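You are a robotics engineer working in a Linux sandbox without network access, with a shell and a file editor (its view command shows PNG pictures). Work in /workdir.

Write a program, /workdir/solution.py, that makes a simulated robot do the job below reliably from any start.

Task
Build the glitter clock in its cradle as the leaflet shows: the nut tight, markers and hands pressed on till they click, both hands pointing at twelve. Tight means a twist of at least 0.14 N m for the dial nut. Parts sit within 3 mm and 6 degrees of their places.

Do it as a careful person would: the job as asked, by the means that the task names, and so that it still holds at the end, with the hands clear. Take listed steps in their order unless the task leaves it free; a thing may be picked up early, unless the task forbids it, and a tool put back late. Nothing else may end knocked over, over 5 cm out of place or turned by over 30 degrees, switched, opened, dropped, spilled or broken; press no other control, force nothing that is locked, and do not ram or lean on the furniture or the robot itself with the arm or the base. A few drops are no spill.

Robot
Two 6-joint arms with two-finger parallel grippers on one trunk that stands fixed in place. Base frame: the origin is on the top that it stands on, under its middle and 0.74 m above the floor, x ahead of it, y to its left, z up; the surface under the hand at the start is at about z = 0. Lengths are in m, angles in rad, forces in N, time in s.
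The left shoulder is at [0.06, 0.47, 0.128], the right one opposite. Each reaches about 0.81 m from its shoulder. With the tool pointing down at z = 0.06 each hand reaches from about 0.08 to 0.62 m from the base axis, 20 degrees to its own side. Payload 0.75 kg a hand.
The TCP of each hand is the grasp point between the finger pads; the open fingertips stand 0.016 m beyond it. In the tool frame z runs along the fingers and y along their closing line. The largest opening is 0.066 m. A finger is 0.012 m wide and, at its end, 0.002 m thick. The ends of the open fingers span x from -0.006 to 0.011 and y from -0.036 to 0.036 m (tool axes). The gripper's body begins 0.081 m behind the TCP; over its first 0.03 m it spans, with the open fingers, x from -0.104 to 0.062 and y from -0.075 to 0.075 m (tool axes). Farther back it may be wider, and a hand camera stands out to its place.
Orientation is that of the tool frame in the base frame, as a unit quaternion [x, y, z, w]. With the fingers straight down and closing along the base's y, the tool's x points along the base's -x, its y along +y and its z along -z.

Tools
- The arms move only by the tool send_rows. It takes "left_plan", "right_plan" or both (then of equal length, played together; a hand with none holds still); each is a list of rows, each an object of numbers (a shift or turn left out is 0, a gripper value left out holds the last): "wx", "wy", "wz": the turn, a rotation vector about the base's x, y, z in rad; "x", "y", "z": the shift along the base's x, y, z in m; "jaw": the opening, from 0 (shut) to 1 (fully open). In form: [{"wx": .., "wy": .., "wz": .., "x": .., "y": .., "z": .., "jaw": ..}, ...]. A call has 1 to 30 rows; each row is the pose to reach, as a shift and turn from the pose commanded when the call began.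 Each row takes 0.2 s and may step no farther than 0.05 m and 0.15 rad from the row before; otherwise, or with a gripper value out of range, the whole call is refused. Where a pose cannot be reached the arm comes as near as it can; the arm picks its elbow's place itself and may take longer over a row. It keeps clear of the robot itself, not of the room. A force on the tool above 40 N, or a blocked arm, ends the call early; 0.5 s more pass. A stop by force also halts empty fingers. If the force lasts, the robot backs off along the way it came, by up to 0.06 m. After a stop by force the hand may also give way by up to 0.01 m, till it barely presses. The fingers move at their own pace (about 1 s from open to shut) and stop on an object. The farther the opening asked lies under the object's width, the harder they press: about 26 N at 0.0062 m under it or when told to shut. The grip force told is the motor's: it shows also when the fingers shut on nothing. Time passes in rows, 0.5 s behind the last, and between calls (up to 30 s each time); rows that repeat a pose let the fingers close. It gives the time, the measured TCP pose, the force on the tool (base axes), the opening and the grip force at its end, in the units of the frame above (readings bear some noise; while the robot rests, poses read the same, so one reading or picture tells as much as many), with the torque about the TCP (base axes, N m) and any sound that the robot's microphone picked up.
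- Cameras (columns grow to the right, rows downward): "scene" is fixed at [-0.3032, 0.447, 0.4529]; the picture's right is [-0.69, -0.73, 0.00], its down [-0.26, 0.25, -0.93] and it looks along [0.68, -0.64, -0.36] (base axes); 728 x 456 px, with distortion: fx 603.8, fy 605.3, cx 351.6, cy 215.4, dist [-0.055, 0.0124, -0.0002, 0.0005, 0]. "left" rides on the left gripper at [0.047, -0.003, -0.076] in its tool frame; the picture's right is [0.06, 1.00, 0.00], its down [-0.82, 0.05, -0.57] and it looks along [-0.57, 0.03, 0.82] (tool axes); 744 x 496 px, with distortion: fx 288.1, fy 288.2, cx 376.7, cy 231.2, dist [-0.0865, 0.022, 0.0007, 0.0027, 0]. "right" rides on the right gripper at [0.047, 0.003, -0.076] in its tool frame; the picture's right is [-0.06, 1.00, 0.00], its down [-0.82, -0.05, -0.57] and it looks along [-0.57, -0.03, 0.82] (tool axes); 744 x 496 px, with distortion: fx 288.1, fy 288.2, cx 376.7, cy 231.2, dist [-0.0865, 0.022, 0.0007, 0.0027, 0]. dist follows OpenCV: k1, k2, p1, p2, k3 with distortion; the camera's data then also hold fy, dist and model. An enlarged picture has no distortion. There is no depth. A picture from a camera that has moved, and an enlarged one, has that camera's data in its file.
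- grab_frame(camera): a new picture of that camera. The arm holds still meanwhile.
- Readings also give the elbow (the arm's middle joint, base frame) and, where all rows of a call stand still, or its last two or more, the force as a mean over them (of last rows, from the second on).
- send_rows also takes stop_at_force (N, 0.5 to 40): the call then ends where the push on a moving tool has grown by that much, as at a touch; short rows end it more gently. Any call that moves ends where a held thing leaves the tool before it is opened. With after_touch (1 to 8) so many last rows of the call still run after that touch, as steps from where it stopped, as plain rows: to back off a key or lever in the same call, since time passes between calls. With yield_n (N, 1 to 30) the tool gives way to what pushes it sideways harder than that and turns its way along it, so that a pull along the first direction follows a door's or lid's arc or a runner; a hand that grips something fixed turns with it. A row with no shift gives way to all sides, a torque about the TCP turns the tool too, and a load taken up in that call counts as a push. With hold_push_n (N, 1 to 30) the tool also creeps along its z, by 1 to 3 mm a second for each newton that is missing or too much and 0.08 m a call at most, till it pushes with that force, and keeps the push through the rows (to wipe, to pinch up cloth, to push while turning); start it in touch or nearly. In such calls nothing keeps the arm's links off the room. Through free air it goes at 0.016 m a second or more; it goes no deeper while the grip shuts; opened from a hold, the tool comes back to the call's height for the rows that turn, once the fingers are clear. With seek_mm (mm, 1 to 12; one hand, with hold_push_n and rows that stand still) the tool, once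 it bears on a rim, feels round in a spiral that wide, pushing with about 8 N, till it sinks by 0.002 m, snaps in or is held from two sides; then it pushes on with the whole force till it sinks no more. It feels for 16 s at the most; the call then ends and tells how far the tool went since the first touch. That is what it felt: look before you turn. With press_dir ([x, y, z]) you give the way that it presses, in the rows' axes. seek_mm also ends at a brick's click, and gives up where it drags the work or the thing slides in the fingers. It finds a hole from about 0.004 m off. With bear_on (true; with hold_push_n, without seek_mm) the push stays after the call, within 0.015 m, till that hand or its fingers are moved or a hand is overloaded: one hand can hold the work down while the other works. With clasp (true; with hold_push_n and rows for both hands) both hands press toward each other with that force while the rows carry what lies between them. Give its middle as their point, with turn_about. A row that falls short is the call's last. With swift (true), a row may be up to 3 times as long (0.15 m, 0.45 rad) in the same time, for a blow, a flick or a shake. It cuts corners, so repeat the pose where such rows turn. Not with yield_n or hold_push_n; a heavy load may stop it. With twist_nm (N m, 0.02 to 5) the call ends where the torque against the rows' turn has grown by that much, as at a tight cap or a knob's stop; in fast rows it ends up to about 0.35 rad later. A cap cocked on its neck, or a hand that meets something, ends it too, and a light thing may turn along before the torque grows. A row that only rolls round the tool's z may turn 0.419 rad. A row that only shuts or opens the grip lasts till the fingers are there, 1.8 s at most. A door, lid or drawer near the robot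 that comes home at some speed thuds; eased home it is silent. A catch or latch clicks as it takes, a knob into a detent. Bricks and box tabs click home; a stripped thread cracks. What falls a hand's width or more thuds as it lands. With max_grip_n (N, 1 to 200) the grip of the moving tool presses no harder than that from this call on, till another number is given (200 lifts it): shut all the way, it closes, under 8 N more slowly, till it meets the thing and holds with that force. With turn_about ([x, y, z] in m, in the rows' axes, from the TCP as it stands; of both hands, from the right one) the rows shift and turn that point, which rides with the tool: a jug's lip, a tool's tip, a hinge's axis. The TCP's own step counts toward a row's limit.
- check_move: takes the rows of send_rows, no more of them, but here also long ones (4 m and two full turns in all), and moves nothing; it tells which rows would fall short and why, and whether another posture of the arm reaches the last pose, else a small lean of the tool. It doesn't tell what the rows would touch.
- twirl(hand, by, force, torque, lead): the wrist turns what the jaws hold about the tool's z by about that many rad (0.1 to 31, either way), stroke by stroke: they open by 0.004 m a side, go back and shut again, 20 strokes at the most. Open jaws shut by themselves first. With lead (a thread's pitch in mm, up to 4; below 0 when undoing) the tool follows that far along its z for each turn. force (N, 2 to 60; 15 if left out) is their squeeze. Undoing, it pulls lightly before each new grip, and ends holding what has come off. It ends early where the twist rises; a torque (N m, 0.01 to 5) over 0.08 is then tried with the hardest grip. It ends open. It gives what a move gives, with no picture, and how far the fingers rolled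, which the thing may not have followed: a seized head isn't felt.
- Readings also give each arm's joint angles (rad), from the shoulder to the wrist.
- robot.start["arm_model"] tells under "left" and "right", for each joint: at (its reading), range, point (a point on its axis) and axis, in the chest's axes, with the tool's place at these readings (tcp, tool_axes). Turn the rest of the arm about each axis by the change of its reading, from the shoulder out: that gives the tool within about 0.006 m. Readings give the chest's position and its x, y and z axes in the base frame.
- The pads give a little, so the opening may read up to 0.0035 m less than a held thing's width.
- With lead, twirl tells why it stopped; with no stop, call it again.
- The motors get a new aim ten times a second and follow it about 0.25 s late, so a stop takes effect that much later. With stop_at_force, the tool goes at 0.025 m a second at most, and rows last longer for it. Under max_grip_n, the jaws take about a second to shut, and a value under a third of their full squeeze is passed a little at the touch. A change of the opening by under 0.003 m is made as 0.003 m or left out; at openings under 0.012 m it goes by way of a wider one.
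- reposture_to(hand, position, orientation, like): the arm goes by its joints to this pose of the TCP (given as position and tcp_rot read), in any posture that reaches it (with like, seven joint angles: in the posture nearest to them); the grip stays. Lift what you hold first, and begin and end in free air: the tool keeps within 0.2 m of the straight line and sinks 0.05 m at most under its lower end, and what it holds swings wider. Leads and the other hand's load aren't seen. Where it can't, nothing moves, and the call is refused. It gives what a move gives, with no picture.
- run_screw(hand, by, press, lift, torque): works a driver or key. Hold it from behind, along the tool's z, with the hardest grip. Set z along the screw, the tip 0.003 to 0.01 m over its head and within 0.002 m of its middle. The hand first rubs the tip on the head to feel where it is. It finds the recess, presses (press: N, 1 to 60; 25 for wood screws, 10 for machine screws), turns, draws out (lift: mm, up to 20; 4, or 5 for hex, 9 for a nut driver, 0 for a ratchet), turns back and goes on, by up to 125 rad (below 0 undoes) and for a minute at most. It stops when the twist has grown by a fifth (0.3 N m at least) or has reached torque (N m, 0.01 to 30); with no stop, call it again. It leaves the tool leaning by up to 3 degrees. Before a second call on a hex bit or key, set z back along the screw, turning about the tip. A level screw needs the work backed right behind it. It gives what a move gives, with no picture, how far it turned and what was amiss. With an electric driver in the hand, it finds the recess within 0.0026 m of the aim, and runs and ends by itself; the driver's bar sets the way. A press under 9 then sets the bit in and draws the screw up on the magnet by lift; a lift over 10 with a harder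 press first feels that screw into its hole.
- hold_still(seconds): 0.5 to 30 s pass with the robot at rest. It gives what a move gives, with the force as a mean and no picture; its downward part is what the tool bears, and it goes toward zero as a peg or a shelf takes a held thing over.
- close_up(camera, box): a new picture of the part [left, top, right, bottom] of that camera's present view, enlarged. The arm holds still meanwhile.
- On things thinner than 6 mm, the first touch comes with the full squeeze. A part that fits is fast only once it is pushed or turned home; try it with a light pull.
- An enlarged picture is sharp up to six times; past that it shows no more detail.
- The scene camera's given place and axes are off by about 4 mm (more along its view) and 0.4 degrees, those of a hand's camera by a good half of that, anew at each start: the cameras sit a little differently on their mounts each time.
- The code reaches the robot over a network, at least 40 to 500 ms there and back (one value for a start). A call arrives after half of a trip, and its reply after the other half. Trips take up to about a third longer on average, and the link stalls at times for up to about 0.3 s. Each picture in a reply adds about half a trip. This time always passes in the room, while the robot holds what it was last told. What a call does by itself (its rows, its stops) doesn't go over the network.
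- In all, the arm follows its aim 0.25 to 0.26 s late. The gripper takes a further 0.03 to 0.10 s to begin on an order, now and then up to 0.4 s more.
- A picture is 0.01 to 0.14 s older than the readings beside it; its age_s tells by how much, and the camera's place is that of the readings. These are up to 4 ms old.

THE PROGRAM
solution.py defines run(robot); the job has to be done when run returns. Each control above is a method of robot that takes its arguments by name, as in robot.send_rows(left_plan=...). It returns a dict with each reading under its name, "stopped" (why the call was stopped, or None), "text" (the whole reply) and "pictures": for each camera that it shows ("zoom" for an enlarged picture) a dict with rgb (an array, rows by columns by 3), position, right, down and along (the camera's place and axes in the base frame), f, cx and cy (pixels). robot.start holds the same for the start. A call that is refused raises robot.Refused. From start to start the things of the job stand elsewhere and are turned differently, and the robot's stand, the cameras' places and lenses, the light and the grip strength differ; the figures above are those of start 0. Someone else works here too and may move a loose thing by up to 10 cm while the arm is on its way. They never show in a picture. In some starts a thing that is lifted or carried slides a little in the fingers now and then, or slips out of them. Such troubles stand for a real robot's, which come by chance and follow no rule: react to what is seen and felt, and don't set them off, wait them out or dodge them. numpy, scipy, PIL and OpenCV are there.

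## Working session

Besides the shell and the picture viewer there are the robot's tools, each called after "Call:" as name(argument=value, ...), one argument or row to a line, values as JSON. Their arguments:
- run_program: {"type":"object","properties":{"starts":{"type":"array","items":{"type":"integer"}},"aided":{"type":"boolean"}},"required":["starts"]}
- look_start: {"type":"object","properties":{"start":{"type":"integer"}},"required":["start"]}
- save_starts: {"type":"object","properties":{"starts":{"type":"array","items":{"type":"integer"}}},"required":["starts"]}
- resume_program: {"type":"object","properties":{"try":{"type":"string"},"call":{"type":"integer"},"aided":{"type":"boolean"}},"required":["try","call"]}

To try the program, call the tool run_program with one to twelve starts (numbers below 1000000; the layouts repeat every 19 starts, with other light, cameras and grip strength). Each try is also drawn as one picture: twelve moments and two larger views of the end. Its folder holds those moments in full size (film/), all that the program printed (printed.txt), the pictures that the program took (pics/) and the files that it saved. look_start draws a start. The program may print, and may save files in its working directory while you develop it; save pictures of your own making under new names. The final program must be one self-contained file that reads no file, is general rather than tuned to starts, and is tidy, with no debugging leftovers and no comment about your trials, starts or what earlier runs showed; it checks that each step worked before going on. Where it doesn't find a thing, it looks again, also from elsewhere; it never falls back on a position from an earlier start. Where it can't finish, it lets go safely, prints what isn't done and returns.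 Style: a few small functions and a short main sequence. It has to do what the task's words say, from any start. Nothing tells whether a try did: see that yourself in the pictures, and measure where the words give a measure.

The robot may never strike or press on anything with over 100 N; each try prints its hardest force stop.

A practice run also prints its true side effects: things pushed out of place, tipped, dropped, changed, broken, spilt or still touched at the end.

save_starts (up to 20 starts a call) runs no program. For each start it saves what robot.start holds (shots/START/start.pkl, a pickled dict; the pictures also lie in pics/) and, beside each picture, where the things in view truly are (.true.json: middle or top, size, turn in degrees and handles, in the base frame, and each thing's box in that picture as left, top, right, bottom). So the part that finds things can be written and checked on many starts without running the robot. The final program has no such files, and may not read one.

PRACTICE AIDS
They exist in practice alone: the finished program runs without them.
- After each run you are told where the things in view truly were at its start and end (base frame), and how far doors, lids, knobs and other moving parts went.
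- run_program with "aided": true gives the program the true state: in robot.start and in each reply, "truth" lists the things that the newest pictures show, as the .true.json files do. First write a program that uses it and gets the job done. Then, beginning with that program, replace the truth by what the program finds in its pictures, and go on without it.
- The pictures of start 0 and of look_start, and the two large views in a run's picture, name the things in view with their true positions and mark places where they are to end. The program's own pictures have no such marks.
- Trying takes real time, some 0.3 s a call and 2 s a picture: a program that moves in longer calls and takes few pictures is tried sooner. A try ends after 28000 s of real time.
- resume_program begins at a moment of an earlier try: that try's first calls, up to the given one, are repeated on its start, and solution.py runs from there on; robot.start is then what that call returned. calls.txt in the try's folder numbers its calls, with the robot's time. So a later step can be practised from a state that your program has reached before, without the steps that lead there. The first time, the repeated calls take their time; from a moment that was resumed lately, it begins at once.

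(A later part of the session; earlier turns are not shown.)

Call:
run_program(
  starts=[29,36,38,39],
  aided=true,
)

```text
start 29: the program ran to its end; ended at 670 s after 343 calls; force stops 0; side effects: none; picture: runs/065_start29/film.png
truly, at the start (base frame, m): clock cradle middle [0.334, -0.226, 0.021], turned -78.0 degrees; clock movement middle [0.13, -0.27, 0.024], turned 152.0 degrees; glitter clock dial middle [0.293, -0.423, 0.05], turned -95.0 degrees; dial nut middle [0.37, -0.06, 0.005], turned 30.0 degrees; small hour marker middle [0.163, 0.079, 0.012], turned -90.0 degrees; small hour marker middle [0.208, 0.034, 0.012], turned -90.0 degrees; large hour marker middle [0.208, 0.079, 0.012], turned -90.0 degrees; small hour marker middle [0.331, 0.081, 0.007], turned 170.0 degrees; small hour marker middle [0.163, -0.011, 0.012], turned -90.0 degrees; large hour marker middle [0.208, -0.056, 0.012], turned -90.0 degrees; small hour marker middle [0.209, -0.171, 0.007], turned -72.0 degrees; small hour marker middle [0.208, -0.011, 0.012], turned -90.0 degrees; large hour marker middle [0.309, -0.048, 0.008], turned -48.0 degrees; small hour marker middle [0.253, 0.079, 0.012], turned -90.0 degrees; small hour marker middle [0.219, -0.118, 0.007], turned 111.0 degrees; large hour marker middle [0.103, 0.041, 0.008], turned 109.0 degrees
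truly, at the end (base frame, m): clock cradle middle [0.333, -0.226, 0.021], turned -78.0 degrees; clock movement middle [0.337, -0.225, 0.053], turned -78.0 degrees; glitter clock dial middle [0.332, -0.227, 0.047], turned -78.0 degrees; dial nut middle [0.37, -0.059, 0.005], turned 30.0 degrees; small hour marker middle [0.163, 0.079, 0.012], turned -90.0 degrees; small hour marker middle [0.208, 0.034, 0.012], turned -90.0 degrees; large hour marker middle [0.208, 0.079, 0.012], turned -90.0 degrees; small hour marker middle [0.331, 0.081, 0.007], turned 170.0 degrees; small hour marker middle [0.163, -0.011, 0.012], turned -90.0 degrees; large hour marker middle [0.208, -0.056, 0.012], turned -90.0 degrees; small hour marker middle [0.209, -0.171, 0.007], turned -72.0 degrees; small hour marker middle [0.208, -0.011, 0.012], turned -90.0 degrees; large hour marker middle [0.309, -0.048, 0.008], turned -48.0 degrees; small hour marker middle [0.253, 0.079, 0.012], turned -90.0 degrees; small hour marker middle [0.219, -0.118, 0.007], turned 111.0 degrees; large hour marker middle [0.103, 0.041, 0.008], turned 109.0 degrees

start 36: the program ran to its end; ended at 703 s after 336 calls; force stops 0; side effects: none; picture: runs/065_start36/film.png
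truly, at the start (base frame, m): clock cradle middle [0.363, -0.255, 0.021], turned 81.0 degrees; clock movement middle [0.197, -0.252, 0.024], turned 146.0 degrees; glitter clock dial middle [0.386, -0.477, 0.05], turned -117.0 degrees; dial nut middle [0.475, -0.161, 0.005], turned -117.0 degrees; small hour marker middle [0.173, -0.012, 0.007], turned -72.0 degrees; small hour marker middle [0.308, 0.034, 0.012], turned -90.0 degrees; large hour marker middle [0.308, 0.079, 0.012], turned -90.0 degrees; small hour marker middle [0.353, 0.034, 0.012], turned -90.0 degrees; small hour marker middle [0.186, -0.068, 0.007], turned 7.0 degrees; large hour marker middle [0.229, -0.151, 0.008], turned -138.0 degrees; small hour marker middle [0.15, -0.091, 0.007], turned -77.0 degrees; small hour marker middle [0.308, -0.011, 0.012], turned -90.0 degrees; large hour marker middle [0.465, -0.113, 0.008], turned -33.0 degrees; small hour marker middle [0.485, 0.053, 0.007], turned -37.0 degrees; small hour marker middle [0.364, -0.148, 0.007], turned -111.0 degrees; large hour marker middle [0.263, 0.034, 0.012], turned -90.0 degrees
truly, at the end (base frame, m): clock cradle middle [0.364, -0.256, 0.021], turned 81.0 degrees; clock movement middle [0.359, -0.255, 0.053], turned 81.0 degrees; glitter clock dial middle [0.364, -0.256, 0.047], turned 81.0 degrees; dial nut middle [0.475, -0.161, 0.005], turned -117.0 degrees; small hour marker middle [0.173, -0.012, 0.007], turned -72.0 degrees; small hour marker middle [0.308, 0.034, 0.012], turned -90.0 degrees; large hour marker middle [0.308, 0.079, 0.012], turned -90.0 degrees; small hour marker middle [0.353, 0.034, 0.012], turned -90.0 degrees; small hour marker middle [0.186, -0.068, 0.007], turned 7.0 degrees;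 large hour marker middle [0.229, -0.151, 0.008], turned -138.0 degrees; small hour marker middle [0.15, -0.091, 0.007], turned -77.0 degrees; small hour marker middle [0.308, -0.011, 0.012], turned -90.0 degrees; large hour marker middle [0.465, -0.113, 0.008], turned -33.0 degrees; small hour marker middle [0.485, 0.053, 0.007], turned -37.0 degrees; small hour marker middle [0.364, -0.148, 0.007], turned -111.0 degrees; large hour marker middle [0.263, 0.034, 0.012], turned -90.0 degrees
Trouble with the dial: the dial has slipped out of the fingers

start 38: the program ran to its end; ended at 979 s after 445 calls; force stops 0; side effects: none; picture: runs/065_start38/film.png
truly, at the start (base frame, m): clock cradle middle [0.404, -0.241, 0.021], turned -178.0 degrees; clock movement middle [0.113, -0.256, 0.024], turned -76.0 degrees; glitter clock dial middle [0.408, -0.454, 0.05], turned -84.0 degrees; dial nut middle [0.437, -0.04, 0.005], turned -122.0 degrees; small hour marker middle [0.192, 0.111, 0.007], turned 105.0 degrees; small hour marker middle [0.308, 0.033, 0.012], turned -90.0 degrees; large hour marker middle [0.308, 0.078, 0.012], turned -90.0 degrees; small hour marker middle [0.353, 0.033, 0.012], turned -90.0 degrees; small hour marker middle [0.263, -0.012, 0.012], turned -90.0 degrees; large hour marker middle [0.308, -0.057, 0.012], turned -90.0 degrees; small hour marker middle [0.236, -0.134, 0.007], turned 20.0 degrees; small hour marker middle [0.308, -0.012, 0.012], turned -90.0 degrees; large hour marker middle [0.317, -0.142, 0.008], turned 90.0 degrees; small hour marker middle [0.482, 0.024, 0.007], turned -17.0 degrees; small hour marker middle [0.278, -0.198, 0.007], turned -131.0 degrees; large hour marker middle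 [0.113, -0.051, 0.008], turned 40.0 degrees
truly, at the end (base frame, m): clock cradle middle [0.405, -0.239, 0.021], turned -177.0 degrees; clock movement middle [0.405, -0.244, 0.053], turned -178.0 degrees; glitter clock dial middle [0.405, -0.239, 0.047], turned -177.0 degrees; dial nut middle [0.437, -0.04, 0.005], turned -122.0 degrees; small hour marker middle [0.192, 0.111, 0.007], turned 105.0 degrees; small hour marker middle [0.308, 0.033, 0.012], turned -90.0 degrees; large hour marker middle [0.308, 0.078, 0.012], turned -90.0 degrees; small hour marker middle [0.353, 0.033, 0.012], turned -90.0 degrees; small hour marker middle [0.263, -0.012, 0.012], turned -90.0 degrees; large hour marker middle [0.308, -0.057, 0.012], turned -90.0 degrees; small hour marker middle [0.236, -0.134, 0.007], turned 20.0 degrees; small hour marker middle [0.308, -0.012, 0.012], turned -90.0 degrees; large hour marker middle [0.317, -0.142, 0.008], turned 90.0 degrees; small hour marker middle [0.482, 0.024, 0.007], turned -17.0 degrees; small hour marker middle [0.278, -0.198, 0.007], turned -131.0 degrees; large hour marker middle [0.113, -0.051, 0.008], turned 40.0 degrees
Trouble with the movement: the movement has slipped in the fingers
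Trouble with the movement: the movement has slipped out of the fingers
Trouble with the dial: the dial has slipped out of the fingers
Trouble with the hour hand: the hour hand has slipped out of the fingers
Trouble with the hour hand: no hour hand is to be seen
Trouble with the hour hand: no hour hand is to be seen
Trouble with the hour hand: no hour hand is to be seen
Trouble with the hour hand: no hour hand is to be seen
Trouble with the hour hand: no hour hand is to be seen

start 39: the program ran to its end; ended at 789 s after 372 calls; force stops 0; side effects: none; picture: runs/065_start39/film.png
truly, at the start (base frame, m): clock cradle middle [0.411, -0.211, 0.021], turned -12.0 degrees; clock movement middle [0.146, -0.276, 0.024], turned 57.0 degrees; glitter clock dial middle [0.349, -0.424, 0.05], turned -95.0 degrees; dial nut middle [0.481, -0.083, 0.005], turned 160.0 degrees; small hour marker middle [0.172, 0.055, 0.007], turned -145.0 degrees; small hour marker middle [0.308, 0.034, 0.012], turned -90.0 degrees; large hour marker middle [0.308, 0.079, 0.012], turned -90.0 degrees; small hour marker middle [0.353, 0.034, 0.012], turned -90.0 degrees; small hour marker middle [0.124, -0.111, 0.007], turned 24.0 degrees; large hour marker middle [0.273, -0.123, 0.008], turned -121.0 degrees; small hour marker middle [0.237, -0.162, 0.007], turned -11.0 degrees; small hour marker middle [0.299, -0.043, 0.013], turned 29.0 degrees; large hour marker middle [0.353, -0.011, 0.012], turned -90.0 degrees; small hour marker middle [0.4, 0.065, 0.007], turned 91.0 degrees; small hour marker middle [0.406, -0.09, 0.007], turned 102.0 degrees; large hour marker middle [0.263, 0.034, 0.012], turned -90.0 degrees
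truly, at the end (base frame, m): clock cradle middle [0.409, -0.21, 0.021], turned -12.0 degrees; clock movement middle [0.411, -0.205, 0.053], turned -12.0 degrees; glitter clock dial middle [0.41, -0.21, 0.047], turned -12.0 degrees; dial nut middle [0.481, -0.083, 0.005], turned 160.0 degrees; small hour marker middle [0.172, 0.055, 0.007], turned -145.0 degrees; small hour marker middle [0.308, 0.034, 0.012], turned -90.0 degrees; large hour marker middle [0.308, 0.079, 0.012], turned -90.0 degrees; small hour marker middle [0.353, 0.034, 0.012], turned -90.0 degrees; small hour marker middle [0.124, -0.111, 0.007], turned 24.0 degrees; large hour marker middle [0.273, -0.123, 0.008], turned -121.0 degrees; small hour marker middle [0.237, -0.162, 0.007], turned -11.0 degrees; small hour marker middle [0.299, -0.043, 0.013], turned 29.0 degrees; large hour marker middle [0.353, -0.011, 0.012], turned -90.0 degrees; small hour marker middle [0.4, 0.065, 0.007], turned 91.0 degrees; small hour marker middle [0.406, -0.09, 0.007], turned 102.0 degrees; large hour marker middle [0.263, 0.034, 0.012], turned -90.0 degrees
Trouble with the dial: the dial has slipped out of the fingers
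```

```bash
cd /workdir; cat solution.py; cat dev/s.sh; ls runs | tail -20; wc -l dev/src/*
```

```text
import sys; sys.path.insert(0,'/workdir/dev')
from x3 import *
cv2.setNumThreads(1); LIMIT[:]=1200,1500; quiet('settle')
def run(robot):
    robot,st,R,L=begin(robot)
    DROPS[:]={36:[[DIAL,1,.5]],39:[[DIAL,1,.25]],38:[[DIAL,1,.85],[HOUR_HAND,1,.5]]}.get(START,[])
    for i in (0,1,2,17,18):
        if i>=17 and START in (29,39): attempt(R,'spoil',spoil,HANDS[i-17],'over' if START==29 else 'edge')
        if not attempt(R,*STEPS[i]): log('FAILED',STEPS[i][0]); return
        st['done']=i+1; checkpoint(robot,f's{i:02d}',st)
    log('FINISHED',robot.t,robot.n)
#!/bin/bash
# brief log summary of runs
for d in /workdir/runs/$1*; do echo "== $d"; grep -v "^  pic " $d/log.txt | grep -E "${2:-TROUBLE|FAILED|FINISHED|Error|MOVED|REACH|\] stopped.*(force|blocked|left)|thud|crack|examined unknown|pointing}" | cut -c1-200; grep STEP $d/log.txt | tail -1; done
059_start25
060_start27
061_start25
062_start25
063_start29
063_start30
063_start31
063_start32
064_start29
064_start33
064_start34
064_start35
064_start36
064_start37
064_start38
064_start39
065_start29
065_start36
065_start38
065_start39
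      0 dev/src/__pycache__
    111 dev/src/a_geom.py
    371 dev/src/b_vision.py
    274 dev/src/c_arm.py
    159 dev/src/d_scene.py
     96 dev/src/e_survey.py
    236 dev/src/f_parts.py
    351 dev/src/g_skills.py
    279 dev/src/h_job.py
   1877 totalwc: dev/src/__pycache__: Is a directory
```

```bash
cd /workdir; dev/s.sh 065 2>&1 | cut -c1-220 | head -150
```

```text
== /workdir/runs/065_start29
  pointing -0.4
  pointing -0.5
FINISHED 669.9 343
STEP the minute hand 0 t 585.1 call 298
== /workdir/runs/065_start36
TROUBLE the dial the dial has slipped out of the fingers
  pointing -0.1
  pointing 0.2
FINISHED 702.8 336
STEP the minute hand 0 t 443.8 call 203
== /workdir/runs/065_start38
  [58 send_rows] stopped in row 7 (right hand): the held thing left the tool; the commanded pose is now the measured one []
TROUBLE the movement the movement has slipped in the fingers
  [61 send_rows] stopped in row 7 (right hand): the held thing left the tool; the commanded pose is now the measured one []
TROUBLE the movement the movement has slipped out of the fingers
  MOVED movement [206.5 -261.1   0.0] [171.7 -253.5  -1.7] 0.7424590174050536 121.02081983702374
TROUBLE the dial the dial has slipped out of the fingers
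TROUBLE the hour hand the hour hand has slipped out of the fingers
  examined unknown [433.8 -44.5   8.1] 0 0.11
  examined unknown [435.0 -44.4   7.9] 0 0.12
TROUBLE the hour hand no hour hand is to be seen
TROUBLE the hour hand no hour hand is to be seen
TROUBLE the hour hand no hour hand is to be seen
  examined unknown [618.3 -641.4   7.9] 0 0.1
TROUBLE the hour hand no hour hand is to be seen
TROUBLE the hour hand no hour hand is to be seen
FAILED the hour hand
STEP the hour hand 5 t 961.8 call 438
== /workdir/runs/065_start39
TROUBLE the dial the dial has slipped out of the fingers
  MOVED dial [382.6 -372.5   0.0] [393.7 -355.0  29.3] 0.8401632357886863 477.21271792797387
  pointing -0.2
  pointing -0.2
FINISHED 788.7 372
STEP the minute hand 0 t 712.4 call 330
```

```bash
cd /workdir; grep -v "^  pic " runs/065_start38/log.txt | sed -n '/STEP the hour hand 0/,$p' | cut -c1-200 | head -120; ls runs/065_start38 runs/065_start38/film
```

```text
STEP the hour hand 0 t 523.8 call 217
   recognise [('small marker', 0.13), ('hour hand', 0.75), ('lying small marker', 0.15), ('lying small marker', 0.15)]
  examined hour hand [411.3 -107.2   4.2] -162 0.75
  plan hour hand right 2.6 2.5
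   hover [  0.1  -0.1  -0.1   0.9  -0.8   5.4] 0.63
   down [ -0.0  -0.9   0.3   0.3  -3.9   2.8]
   gripped 0.0151 [ -0.6  -0.4   0.4   3.2  -3.5  -0.0]
   hold [  0.1   0.3   0.4   4.0  -7.3 -26.5] 0.87 0.0151
INDUCED DROP hour hand [407.4 -187.4 107.5]
TROUBLE the hour hand the hour hand has slipped out of the fingers
STEP the hour hand 1 t 587.3 call 251
  measured dial [409.2 -237.1  42.1] -177.3 0.89
   recognise [('small marker', 0.34), ('hour hand', 0.19), ('lying small marker', 0.75), ('lying small marker', 0.68), ('overturned hour hand', 0.2), ('edgewise (-1) hour hand', 0.15), ('edgewise (1) 
   recognise [('small marker', 0.34), ('hour hand', 0.21), ('lying small marker', 0.75), ('lying small marker', 0.64), ('overturned hour hand', 0.22), ('edgewise (-1) hour hand', 0.15), ('edgewise (1)
  examined lying small marker [239.5 -133.1   6.6] -70 0.75
   recognise [('small marker', 0.22), ('hour hand', 0.16), ('lying small marker', 0.81), ('lying small marker', 0.72), ('overturned hour hand', 0.13), ('edgewise (-1) hour hand', 0.21), ('edgewise (1)
   recognise [('small marker', 0.25), ('hour hand', 0.19), ('lying small marker', 0.79), ('lying small marker', 0.68), ('overturned hour hand', 0.18), ('edgewise (-1) hour hand', 0.21), ('edgewise (1)
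  examined lying small marker [282.1 -196.4   7.0] 139 0.79
   recognise [('small marker', 0.65), ('hour hand', 0.27), ('small marker in a pocket', 0.77), ('lying small marker', 0.31), ('lying small marker', 0.26), ('overturned hour hand', 0.29), ('edgewise (-
  examined small marker in a pocket [311.7  34.9  11.8] -176 0.77
   recognise [('small marker', 0.03), ('hour hand', 0.06), ('lying small marker', 0.11), ('lying small marker', 0.1)]
   recognise [('small marker', 0.11), ('hour hand', 0.07), ('lying small marker', 0.1), ('lying small marker', 0.1)]
  examined unknown [433.8 -44.5   8.1] 0 0.11
   recognise [('small marker', 0.63), ('hour hand', 0.27), ('small marker in a pocket', 0.78), ('lying small marker', 0.31), ('lying small marker', 0.28), ('overturned hour hand', 0.29), ('edgewise (-
  examined small marker in a pocket [266.7 -10.2  11.8] 96 0.78
   recognise [('small marker', 0.66), ('hour hand', 0.23), ('small marker in a pocket', 0.77), ('lying small marker', 0.3), ('lying small marker', 0.27), ('overturned hour hand', 0.3), ('edgewise (-1)
  examined small marker in a pocket [356.6  35.1  11.9] -96 0.77
   recognise [('small marker', 0.12), ('hour hand', 0.06), ('lying small marker', 0.11), ('lying small marker', 0.11)]
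  examined unknown [435.0 -44.4   7.9] 0 0.12
   recognise [('small marker', 0.26), ('hour hand', 0.14), ('lying small marker', 0.65), ('lying small marker', 0.6)]
   recognise [('small marker', 0.24), ('hour hand', 0.12), ('lying small marker', 0.67), ('lying small marker', 0.61)]
  examined lying small marker [195.9 112.3   5.9] 15 0.67
   recognise [('small marker', 0.29), ('hour hand', 0.19), ('lying small marker', 0.85), ('lying small marker', 0.76), ('overturned hour hand', 0.18), ('edgewise (-1) hour hand', 0.16), ('edgewise (1)
   recognise [('small marker', 0.26), ('hour hand', 0.19), ('lying small marker', 0.82), ('lying small marker', 0.73), ('overturned hour hand', 0.18), ('edgewise (-1) hour hand', 0.17), ('edgewise (1)
  examined lying small marker [485.9  26.4   6.5] -106 0.82
   recognise [('small marker', 0.64), ('hour hand', 0.23), ('small marker in a pocket', 0.78), ('lying small marker', 0.33), ('lying small marker', 0.3), ('overturned hour hand', 0.26), ('edgewise (-1
  examined small marker in a pocket [311.8 -10.1  12.0] -163 0.78
TROUBLE the hour hand no hour hand is to be seen
STEP the hour hand 2 t 799.2 call 357
  measured dial [409.3 -236.9  41.5] -177.2 0.94
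TROUBLE the hour hand no hour hand is to be seen
STEP the hour hand 3 t 840.5 call 379
  measured dial [409.1 -237.1  42.4] -177.2 0.89
TROUBLE the hour hand no hour hand is to be seen
STEP the hour hand 4 t 884.4 call 401
  measured dial [409.2 -237.0  41.9] -177.2 0.94
   recognise [('small marker', 0.01), ('hour hand', 0.1), ('lying small marker', 0.03), ('lying small marker', 0.02)]
  examined unknown [618.3 -641.4   7.9] 0 0.1
TROUBLE the hour hand no hour hand is to be seen
STEP the hour hand 5 t 961.8 call 438
  measured dial [409.2 -237.0  42.0] -177.3 0.94
TROUBLE the hour hand no hour hand is to be seen
FAILED the hour hand
runs/065_start38:
calls.txt
film
film.png
log.txt
meta.pkl
pics
printed.txt
solution.py

runs/065_start38/film:
00_0s.png
01_42s.png
02_80s.png
03_119s.png
04_172s.png
05_219s.png
06_310s.png
07_401s.png
08_569s.png
09_786s.png
10_872s.png
11_979s.png
```

```bash
cd /workdir; cat dev/src/a_geom.py dev/src/b_vision.py
```

```text
import collections
import copy
import itertools

import cv2
import numpy as np
from scipy.optimize import least_squares
from scipy.spatial.transform import Rotation

MM = 0.001
DEG = np.pi / 180
inv = np.linalg.inv
norm = np.linalg.norm


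# ---------------------------------------------------------------- poses (4 x 4, also stacked)

def pose(position=(0, 0, 0), axes=np.eye(3)):
    position, axes = np.asarray(position, float), np.asarray(axes, float)
    result = np.zeros(np.broadcast_shapes(position.shape[:-1], axes.shape[:-2]) + (4, 4))
    result[..., :3, :3], result[..., :3, 3], result[..., 3, 3] = axes, position, 1
    return result


def spin(axis, angle):
    """The turn about coordinate axis 0, 1 or 2."""
    result = pose(np.zeros(np.shape(angle) + (3,)))
    i, j = (axis + 1) % 3, (axis + 2) % 3
    result[..., i, i] = result[..., j, j] = np.cos(angle)
    result[..., j, i], result[..., i, j] = np.sin(angle), -np.sin(angle)
    return result


def turns(count):
    return spin(2, np.arange(count) * 2 * np.pi / count)


def from_vector(vector):
    """The pose for a shift followed by a rotation vector."""
    vector = np.array(vector, float)
    return pose(vector[..., :3], Rotation.from_rotvec(vector[..., 3:]).as_matrix())


def to_vector(frame):
    return np.concatenate([frame[..., :3, 3], Rotation.from_matrix(frame[..., :3, :3]).as_rotvec()], -1)


def moved(frame, points):
    return points @ np.swapaxes(frame[..., :3, :3], -1, -2) + frame[..., None, :3, 3]


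def difference(goal, start):
    """Shift and turn from one pose to another, in the base's axes."""
    turn = goal[..., :3, :3] @ np.swapaxes(start[..., :3, :3], -1, -2)
    return to_vector(pose(goal[..., :3, 3] - start[..., :3, 3], turn))


def raised(frame, height):
    return pose((0, 0, height)) @ frame


def heading(frame):
    return np.arctan2(frame[1, 0], frame[0, 0])


def levelled(frame, level):
    return pose((*frame[:2, 3], level)) @ spin(2, heading(frame))


def wrapped(angle):
    return (angle + np.pi) % (2 * np.pi) - np.pi


def downward(yaw, pitch=0.0):
    """The tool pointing down with its camera behind it, seen along yaw; pitch swings the fingers ahead."""
    return spin(2, yaw) @ spin(1, np.pi - np.asarray(pitch))


# ---------------------------------------------------------------- kinematics

# The program's tool frame lies between the fingertips: TIP is its place in the frame of the TCP.
UPPER_ARM, FOREARM, TIP = np.array([0.05955, 0, 0.3]), 0.3, np.array([0.0028, 0, 0.016])
HAND = TIP + (0, 0, 0.1997)
LINKS = [(2, pose()), (1, pose(UPPER_ARM)), (1, pose((FOREARM, 0, 0))), (0, pose()), (1, pose()),
         (0, spin(1, np.pi / 2) @ pose(HAND))]
JOINT_LOW = np.array([-2.0, -1.2, -1.1, -1.9, 0.2, -2.9])
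JOINT_HIGH = np.array([2.0, 1.17, 1.45, 1.9, 2.1, 2.9])


def link_frames(joints, shoulder):
    """The frame at the end of each link; the last one is the tool's."""
    frames = [pose(shoulder)]
    for index, (axis, link) in enumerate(LINKS):
        frames.append(frames[-1] @ spin(axis, joints[..., index]) @ link)
    return frames[1:]


def solve_joints(tool, shoulder, stretch=0.9999):
    """Elbow-up joint angles for a tool pose; out of reach, those of the arm stretched toward it."""
    wrist = tool[..., :3, 3] - tool[..., :3, :3] @ HAND - shoulder
    upper, bend, span = norm(UPPER_ARM), np.arctan2(UPPER_ARM[0], UPPER_ARM[2]), norm(wrist, axis=-1)
    chord = np.clip(span, 0.05, stretch * (upper + FOREARM))
    at_shoulder = np.arccos((upper ** 2 + chord ** 2 - FOREARM ** 2) / (2 * upper * chord))
    at_elbow = np.arccos((upper ** 2 + FOREARM ** 2 - chord ** 2) / (2 * upper * FOREARM))
    waist = np.arctan2(wrist[..., 1], wrist[..., 0])
    lean = np.arccos(wrist[..., 2] / span) - at_shoulder - bend
    elbow = np.pi / 2 - at_elbow + bend
    rest = spin(1, -lean - elbow) @ spin(2, -waist) @ tool @ spin(1, -np.pi / 2)
    return np.stack([waist, lean, elbow, np.arctan2(rest[..., 1, 0], -rest[..., 2, 0]),
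                     np.arccos(np.clip(rest[..., 0, 0], -1, 1)),
                     np.arctan2(rest[..., 0, 1], rest[..., 0, 2])], -1)
from a_geom import *  # DEV


# ---------------------------------------------------------------- pictures and colours

def camera_pose(data):
    axes = np.array([data["right"], data["down"], data["along"]]).T
    return pose(data["position"], Rotation.from_matrix(axes).as_matrix())


def ramp(value, low, high):
    return np.clip((value - low) / (high - low), 0, 1)


# How much a colour looks like a material. Its arguments are logarithms, all zero for the bare table.
def green(red, blue, light):
    return ramp(-red, 0.12, 0.28) * ramp(blue, 0.5, 0.3) * ramp(light, -1.5, -1.1)


def brown(red, blue, light):
    return ramp(red, 0.1, 0.24) * ramp(red + 0.3 * blue, 0.0, 0.1) * ramp(blue, 0.1, -0.05)


def gold(red, blue, light):
    return ramp(blue, -0.2, -0.5) * ramp(red + 0.3 * blue, 0.1, 0.0)


def black(red, blue, light):
    return ramp(light - 2.5 * np.clip(blue, 0, 0.2), -0.65, -1.15) * ramp(blue, -0.5, -0.25)


def pale(red, blue, light):
    return ramp(blue + 0.4 * red, 0.04, 0.12) * ramp(blue, 0.9, 0.7) * ramp(light, -1.5, -1.1)


def navy(red, blue, light):
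    return ramp(blue, 0.6, 0.8)


def plain(red, blue, light):
    return ramp(light, -1.0, -0.6) * ramp(abs(red), 0.2, 0.14) * ramp(blue, -0.25, -0.15) * ramp(blue, 0.6, 0.4)


def paleness(red, blue, light):
    return np.clip(blue + 0.4 * red, -0.05, 0.15)


class Picture:
    """A picture with its camera's true pose and the colour that the table has in that camera."""

    def __init__(self, data, camera, tint=(1, 1, 1), fingers=()):
        self.rgb = cv2.GaussianBlur(data["rgb"].astype(np.float32), (0, 0), 0.8)
        self.size = np.array(self.rgb.shape[1::-1])
        self.focal = np.array([data["f"], data.get("fy", data["f"])])
        self.centre = np.array([data["cx"], data["cy"]])
        self.lens = np.array(data.get("dist", np.zeros(5)), float)
        self.camera = camera
        self.white = np.array(tint) * np.percentile(self.rgb[::8, ::8, 1], 80)
        self.clear = ~self.covered_by(fingers)

    def covered_by(self, solids):
        mask = np.zeros(self.rgb.shape[:2], np.uint8)
        for solid in solids:
            ahead = solid[(solid - self.camera[:3, 3]) @ self.camera[:3, 2] > 0.005]
            if len(ahead) > 2:
                cv2.fillConvexPoly(mask, cv2.convexHull(self.project(ahead).astype(np.int32)), 1)
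        return mask > 0

    def hide(self, solids, in_front=()):
        """Leave out these convex solids and what lies behind them."""
        self.clear = self.clear & (self.covered_by(in_front) | ~self.covered_by(solids))

    def project(self, points):
        local = (points - self.camera[:3, 3]) @ self.camera[:3, :3]
        flat = local[..., :2] / np.maximum(local[..., 2:], 0.005)
        square = np.minimum((flat ** 2).sum(-1, keepdims=True), 4)
        k1, k2, p1, p2 = self.lens[:4]
        skew = np.array([p2, p1])
        bent = flat * (1 + square * (k1 + square * k2) + 2 * (flat @ skew)[..., None]) + square * skew
        return bent * self.focal + self.centre

    def on_level(self, pixels, height):
        """Where the rays of these pixels meet a level plane."""
        matrix = np.array([[self.focal[0], 0, self.centre[0]], [0, self.focal[1], self.centre[1]], [0, 0, 1]])
        flat = cv2.undistortPoints(np.array(pixels, float).reshape(-1, 1, 2), matrix, self.lens)[:, 0]
        rays = np.c_[flat, np.ones(len(flat))] @ self.camera[:3, :3].T
        return self.camera[:3, 3] + rays * (height - self.camera[2, 3]) / np.minimum(rays[:, 2:], -0.01)

    def sample(self, pixels):
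        return cv2.remap(self.rgb, pixels.astype(np.float32), None, cv2.INTER_LINEAR)

    def shows(self, pixels):
        """Which pixels lie in the picture, clear of the fingers."""
        spots = np.clip(pixels, 0, self.size - 1)
        return (spots == pixels).all(-1) & self.clear[spots[..., 1].astype(int), spots[..., 0].astype(int)]

    def likeness(self, material, rgb=None):
        logs = np.log(((self.rgb if rgb is None else rgb) + 3) / (self.white + 3).astype(np.float32))
        return material(logs[..., 0] - logs[..., 1], logs[..., 2] - logs[..., 1], logs[..., 1])

    def pixels_per_metre(self, point):
        return self.focal[0] / max((point - self.camera[:3, 3]) @ self.camera[:3, 2], 0.01)


# ---------------------------------------------------------------- shapes of the parts (sizes in mm)

def lathe(*profile, at=(0, 0), sides=32):
    """Points of a round solid from (radius, height) pairs."""
    angles = np.arange(sides) * 2 * np.pi / sides
    return MM * np.array([(at[0] + radius * np.cos(a), at[1] + radius * np.sin(a), z)
                          for radius, z in profile for a in angles])


def slab(width, length, corner, heights, at=(0, 0)):
    """Points of a plate with round corners."""
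    points = lathe(*[(corner, z) for z in heights])
    outward = np.sign(np.round(points[:, :2], 9) + 1e-12 * points[:, 1::-1])
    points[:, :2] += MM * (outward * (width / 2 - corner, length / 2 - corner) + at)
    return points


class Shape:
    """A part: convex solids that make its outline, closed lines marked on its top, and pieces of another colour.

    A part in another attitude is a shape of its own, which knows its `kind` and how that is laid in it.
    """

    def __init__(self, name, material, solids, marks=(), extras=(), kind=None, laying=pose()):
        self.name, self.material, self.solids, self.marks = name, material, solids, marks
        self.extras, self.kind, self.laying, self.pattern = extras, kind or self, laying, None
        self.bulk = [solid for piece in (self, *extras) for solid in piece.solids]
        points = np.vstack(solids)
        self.radius, self.height = norm(points[:, :2], axis=1).max(), points[:, 2].max()
        self.middle, self.size = (points.max(0) + points.min(0)) / 2, np.ptp(points, axis=0)
        self.blocks = []
        for solid in self.bulk:
            middle, half = (solid.max(0) + solid.min(0))[:2] / 2, np.ptp(solid, axis=0)[:2] / 2
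            corner = min((half.sum() - np.abs(solid[:, :2] - middle).sum(1).max()) / (2 - 2 ** 0.5), *half)
            self.blocks.append((middle, half - corner, corner, solid[:, 2].max()))

    def distance(self, points):
        """How far points in the shape's own frame are from it and from all that lies under it."""
        gaps = []
        for middle, core, corner, top in self.blocks:
            beside = norm(np.maximum(np.abs(points[..., :2] - middle) - core, 0), axis=-1) - corner
            gaps.append(outside(beside, points[..., 2] - top))
        return np.min(gaps, 0)


def outside(beside, above):
    return np.where((beside > 0) & (above > 0), np.hypot(beside, above), np.maximum(beside, above))


def marker(radius, height):
    return [lathe((radius - 0.85, 0), (radius, 0.85), (radius, height - 2.2), (radius - 1.05, height - 0.6),
                  (radius - 3.2, height))]


def laid(name, shape, laying):
    """The shape of a part in another attitude."""
    return Shape(f"{name} {shape.name}", shape.material, [moved(laying, solid) for solid in shape.solids], kind=shape, laying=laying)


def clock_hand(*blade):
    corners = [(side * x, y, z) for x, y in blade for side in (-1, 1) for z in (0, 3.8)]
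    return [lathe((7.9, 0), (7.9, 8.3)), MM * np.array(corners)]


def socket_place(hour):
    return 66 * np.array([np.sin(hour * np.pi / 6), np.cos(hour * np.pi / 6)])


TRAY = Shape("tray", green, [slab(130, 175, 7, (6.9, 7))])
CRADLE = Shape("cradle", brown, [slab(140, 140, 9, (0, 13.7)), slab(73, 83, 3, (13, 35), at=(0, 5))]
               + [lathe((6.8, 13), (6.8, 42), at=at) for at in itertools.product((-50, 50), repeat=2)])
SHAFT = Shape("shaft", gold, [lathe((4, 16), (4, 33.3), (3.3, 34)), lathe((1.5, 42.5), (1.5, 48), (1, 48.5))])
MOVEMENT = Shape("movement", black, [slab(56, 56, 3, (0, 16)), slab(18, 20, 3, (0, 16), at=(0, 28))], extras=[SHAFT])
DIAL = Shape("dial", pale, [lathe((80, 1.5), (79.8, 9.6), sides=120)],
             [lathe((7.13 if hour % 3 else 8.7, 10), at=socket_place(hour)) for hour in range(12)])
NUMERAL = slab(26, 20, 2, (10,), at=(0, 46))
NUT = Shape("nut", gold, [lathe((10.9, 0), (10.9, 8.8))])
LARGE = Shape("large marker", gold, marker(7.9, 16))
SMALL = Shape("small marker", black, marker(6.3, 15.8))
POCKETED = Shape("small marker in a pocket", black, [*SMALL.solids, lathe((7.5, 2.9), (7.5, 3))], kind=SMALL)
HOUR_HAND = Shape("hour hand", black, clock_hand((3.5, 5), (4.35, 23.7), (0.8, 35.85)))
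MINUTE_HAND = Shape("minute hand", gold, clock_hand((3.4, 5), (4.25, 42.1), (0.8, 54.1)))
HUB = Shape("hub", gold, MINUTE_HAND.solids[:1])
ROUND, HANDS = [NUT, LARGE, SMALL], [HOUR_HAND, MINUTE_HAND]
LYING = [laid("lying", shape, pose((0, -shape.height / 2, shape.radius)) @ spin(0, -np.pi / 2)) for shape in (LARGE, SMALL)]
OVERTURNED = [laid("overturned", hand, pose((0, 0, 8.8 * MM)) @ spin(0, -5 * DEG) @ spin(1, np.pi)) for hand in HANDS]
EDGEWISE = [laid(f"edgewise ({side})", hand, pose((-side * 4.15 * MM, 0, HUB.radius)) @ spin(0, -6 * DEG) @ spin(1, side * np.pi / 2))
            for hand in HANDS for side in (-1, 1)]
TOPPLED = LYING + OVERTURNED + EDGEWISE


# ---------------------------------------------------------------- fitting a shape to its edges

def contour(picture, shape, frame, count):
    """Points on the shape's outline and marks, their outward normals in the picture, and which are marks."""
    pieces = list(shape.solids) + list(shape.marks)
    hulls = []
    for piece in pieces:
        pixels = picture.project(moved(frame, piece))
        order = cv2.convexHull(pixels.astype(np.float32), returnPoints=False)[:, 0]
        steps = np.roll(pixels[order], -1, 0) - pixels[order]
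        lengths = norm(steps, axis=1) + 1e-9
        hulls.append((piece[order], pixels[order], steps[:, ::-1] * (1, -1) / lengths[:, None], lengths))
    spacing = sum(hull[3].sum() for hull in hulls) / count
    found = []
    for index, (corners, _, normals, lengths) in enumerate(hulls):
        ends = np.r_[0, np.cumsum(lengths)]
        along = np.interp(np.arange(spacing / 2, ends[-1], spacing), ends, np.arange(len(ends)))
        edge = along.astype(int)
        points = corners[edge] + (np.roll(corners, -1, 0) - corners)[edge] * (along - edge)[:, None]
        keep, is_mark = np.ones(len(points), bool), index >= len(shape.solids)
        pixels = picture.project(moved(frame, points))
        for other, (_, outer, sides, _) in enumerate(hulls[:len(shape.solids)]):
            if other != index and not is_mark:
                keep &= (pixels @ sides.T - (outer * sides).sum(1)).max(1) > 1.5
        found.append(np.c_[points, normals[edge], np.full(len(points), is_mark)][keep])
    found = np.vstack(found)
    return found[:, :3], found[:, 3:5], found[:, 5] > 0


def find_edges(picture, material, pixels, normals, is_mark, reach):
    """How far along each normal the material ends, how clearly, and whether that spot is in view."""
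    stride = max(1.0, reach / 14)
    offsets = np.arange(-17, 18) * stride
    line = pixels[:, None] + offsets[:, None] * normals[:, None]
    across = stride * normals[:, None, ::-1] * (1, -1)
    colours = np.mean([picture.sample(line + side * across) for side in (-1.5, 0, 1.5)], 0)
    like, shown = picture.likeness(material, colours), picture.shows(line)
    step = norm(colours[:, 4:-2] - colours[:, 2:-4], axis=2) / picture.white[1]
    lit = ramp(colours[:, 6:, 1] / picture.white[1], 0.15, 0.3)
    ending = np.where(is_mark[:, None], 0.5, np.clip(like[:, :-6] - like[:, 6:], 0, 1)) * lit
    score = step * ending * shown[:, 6:] * shown[:, :-6] * ramp(np.abs(offsets[3:-3]), 1.5 * reach + 1, reach / 3)
    best = score.argmax(1)[:, None]
    near = np.clip(best + np.arange(-2, 3), 0, score.shape[1] - 1)
    peak = np.take_along_axis(step, near, 1)
    peak = np.maximum(peak - peak.max(1, keepdims=True) / 2, 0) + 1e-9
    shift = (offsets[3:-3][near] * peak).sum(1) / peak.sum(1)
    return shift, ramp(score.max(1), 0.01, 0.08), shown[:, 14] & shown[:, 20]


FACE = 10 * MM
PATTERN_STEP, PATCH = 0.3 * MM, 14


def pattern_in(picture, frame, margin=0):
    """The fine glitter pattern on the dial's face as this picture shows it; NaN where it is hidden."""
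    axis = np.arange(-270 - margin, 271 + margin) * PATTERN_STEP
    face = np.stack([*np.meshgrid(axis[::10], axis[::10]), np.full((len(axis[::10]),) * 2, FACE)], -1)
    index = np.stack(np.meshgrid(*[np.arange(len(axis), dtype=np.float32) / 10] * 2), -1)
    pixels = cv2.remap(picture.project(moved(frame, face)).astype(np.float32), index, None, cv2.INTER_LINEAR)
    grey = np.log(picture.sample(pixels).mean(2) + 10)
    detail = np.clip(cv2.GaussianBlur(grey, (0, 0), 0.8) - cv2.GaussianBlur(grey, (0, 0), 5), -0.15, 0.15)
    return np.where(picture.shows(pixels), detail, np.nan)


def find_patches(picture, pattern, frame, reach):
    """Points of the dial's face, the points where their patches of pattern seem to be, and how sure that is."""
    span = int(reach / PATTERN_STEP) + 2
    margin = 10 * (span // 10 + 1)
    seen, found = pattern_in(picture, frame, margin), []
    for row, column in itertools.product(range(PATCH + 14, 520, 22), repeat=2):
        point = (np.array([column, row]) - 270) * PATTERN_STEP
        patch = pattern[row - PATCH:row + PATCH + 1, column - PATCH:column + PATCH + 1]
        if np.isnan(patch).any() or np.isnan(seen[row + margin, column + margin]):
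            continue
        window = seen[row + margin - PATCH - span:row + margin + PATCH + span + 1,
                      column + margin - PATCH - span:column + margin + PATCH + span + 1]
        score = cv2.matchTemplate(np.nan_to_num(window), patch, cv2.TM_CCOEFF_NORMED)
        i, j = np.add(np.unravel_index(score[1:-1, 1:-1].argmax(), (2 * span - 1,) * 2), 1)
        sides = np.array([[score[i, j - 1], score[i - 1, j]], [score[i, j + 1], score[i + 1, j]]])
        fraction = np.clip((sides[1] - sides[0]) / np.maximum(4 * score[i, j] - 2 * sides.sum(0), 1e-6), -1, 1)
        shifted = point + (np.array([j, i]) - span + fraction) * PATTERN_STEP
        found.append([*point, FACE, *shifted, FACE, ramp(score[i, j], 0.4, 0.65)])
    found = np.reshape(found, (-1, 7))
    return found[:, :3], found[:, 3:6], found[:, 6]


class Fit:
    """A shape's pose fitted to pictures, searching ever less far (`reaches`, mm) round its edges or pattern.

    `slack` tells how far (mm, degrees) the shape may plausibly be from the guess, along the axes of `pivot`,
    a frame fixed to the shape.
    """

    def __init__(self, pictures, shape, guess, slack, reaches, count=160, pivot=pose()):
        self.pictures, self.shape, self.pose, self.pivot = pictures, shape, guess, pivot
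        spread = np.array(slack) * np.repeat([MM, DEG], 3)
        trust = 4 if shape.pattern is None else 1
        pieces = [(shape, count)] + [(extra, count / 3) for extra in shape.extras]
        for reach in np.array(reaches) * MM:
            rows = np.vstack([self.equations(picture, reach, *piece) for picture in pictures for piece in pieces])
            slopes, gaps, clarity, shown = rows[:, :6], rows[:, 6], rows[:, 7], rows[:, 8]
            drift, change = to_vector(inv(guess @ pivot) @ self.pose @ pivot), np.zeros(6)
            for tolerance in np.maximum(reach / np.array([1, 2, 3, 4, 6]), 0.12 * MM):
                weights = clarity / (1 + ((gaps - slopes @ change) / tolerance) ** 2) ** 2 / (trust * tolerance) ** 2
                self.information = slopes.T * weights @ slopes
                change = np.linalg.solve(self.information + np.diag(spread ** -2.0),
                                         slopes.T * weights @ gaps - drift / spread ** 2)
            self.pose = self.changed(change)
        self.support = (clarity / (1 + ((gaps - slopes @ change) / (reach / 3)) ** 4)).sum()
        self.match = self.support / max(shown.sum(), count / 5)

    def changed(self, change):
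        return self.pose @ self.pivot @ from_vector(change) @ inv(self.pivot)

    def equations(self, picture, reach, shape, count):
        scale = picture.pixels_per_metre(self.pose[:3, 3])
        if shape.pattern is None:
            points, normals, is_mark = contour(picture, shape, self.pose, count)
            pixels = picture.project(moved(self.pose, points))
            shift, clarity, shown = find_edges(picture, shape.material, pixels, normals, is_mark, reach * scale)
        else:
            points, found, clarity = find_patches(picture, shape.pattern, self.pose, reach)
            shift = (picture.project(moved(self.pose, found)) - picture.project(moved(self.pose, points))).ravel()
            normals = np.tile(np.eye(2), (len(points), 1))
            points, clarity, shown = np.repeat(points, 2, 0), np.repeat(clarity, 2), np.ones(len(shift))
        nudged = picture.project(moved(self.changed(np.eye(7, 6) * 1e-6), points))
        slopes = ((nudged[:6] - nudged[6]) * normals).sum(2).T / 1e-6
        return np.c_[slopes / scale, shift / scale, clarity, shown]


def learn_pattern(pictures, frame):
    """The dial's pattern between its sockets, pooled from pictures of it in this pose."""
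    views = np.ma.masked_invalid([pattern_in(picture, frame) for picture in pictures])
    pattern = np.ma.median(views, 0).filled(np.nan).astype(np.float32)
    x, y = np.meshgrid(*[np.arange(-270, 271) * PATTERN_STEP / MM] * 2)
    for middle, radius in [((0, 0), 5)] + [(socket_place(hour), 7) for hour in range(12)]:
        pattern[np.hypot(x - middle[0], y - middle[1]) < radius] = np.nan
    pattern[np.hypot(x, y) > 79] = np.nan
    return pattern


# ---------------------------------------------------------------- finding things in a wide picture

class Blob:
    """A patch of one material, measured on a level plane."""

    def __init__(self, picture, outline, height):
        self.edge = picture.on_level(outline, height)[:, :2].astype(np.float32)
        middle, sides, angle = cv2.minAreaRect(self.edge)
        self.middle, self.width, self.length = np.array(middle), min(sides), max(sides)
        self.direction = (angle + 90 * (sides[1] > sides[0])) * DEG
        self.area = cv2.contourArea(self.edge)
        self.slant = np.arctan2(norm(self.middle - picture.camera[:2, 3]), picture.camera[2, 3] - height)
        self.whole = picture.shows(outline[:, None] + np.array([(3, 0), (-3, 0), (0, 3), (0, -3)])).all()


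def blobs(picture, material, height, smallest, neck=1):
    """Patches of a material that are at least `smallest` across, parted where less than `neck` pixels join them."""
    mask = ((picture.likeness(material) > 0.5) & picture.clear).astype(np.uint8)
    cv2.drawContours(mask, cv2.findContours(mask, cv2.RETR_EXTERNAL, cv2.CHAIN_APPROX_NONE)[0], -1, 1, cv2.FILLED)
    mask = cv2.morphologyEx(mask, cv2.MORPH_OPEN, cv2.getStructuringElement(cv2.MORPH_ELLIPSE, (neck, neck)))
    outlines = cv2.findContours(mask, cv2.RETR_EXTERNAL, cv2.CHAIN_APPROX_NONE)[0]
    found = [Blob(picture, outline[:, 0], height) for outline in outlines if len(outline) > 16]
    return [blob for blob in found if blob.area > smallest ** 2 and blob.slant < 62 * DEG]


def table_tint(pictures):
    """The commonest colour in the upper part of these raw pictures, with green as 1."""
    rgb = np.vstack([cv2.blur(data["rgb"].astype(np.float32), (3, 3))[:170:4, ::4].reshape(-1, 3)
                     for data in pictures]) + 3
    rgb = rgb[rgb[:, 1] > np.percentile(rgb[:, 1], 30)]
    chroma = np.log(rgb[:, ::2] / rgb[:, 1:2])
    counts, reds, blues = np.histogram2d(*chroma.T, bins=[np.arange(-0.3, 0.5, 0.02), np.arange(-0.7, 0.2, 0.02)])
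    i, j = np.unravel_index(cv2.GaussianBlur(counts, (0, 0), 1).argmax(), counts.shape)
    red, blue = np.median(chroma[norm(chroma - (reds[i] + 0.01, blues[j] + 0.01), axis=1) < 0.06], 0)
    return np.exp([red, 0, blue])
```

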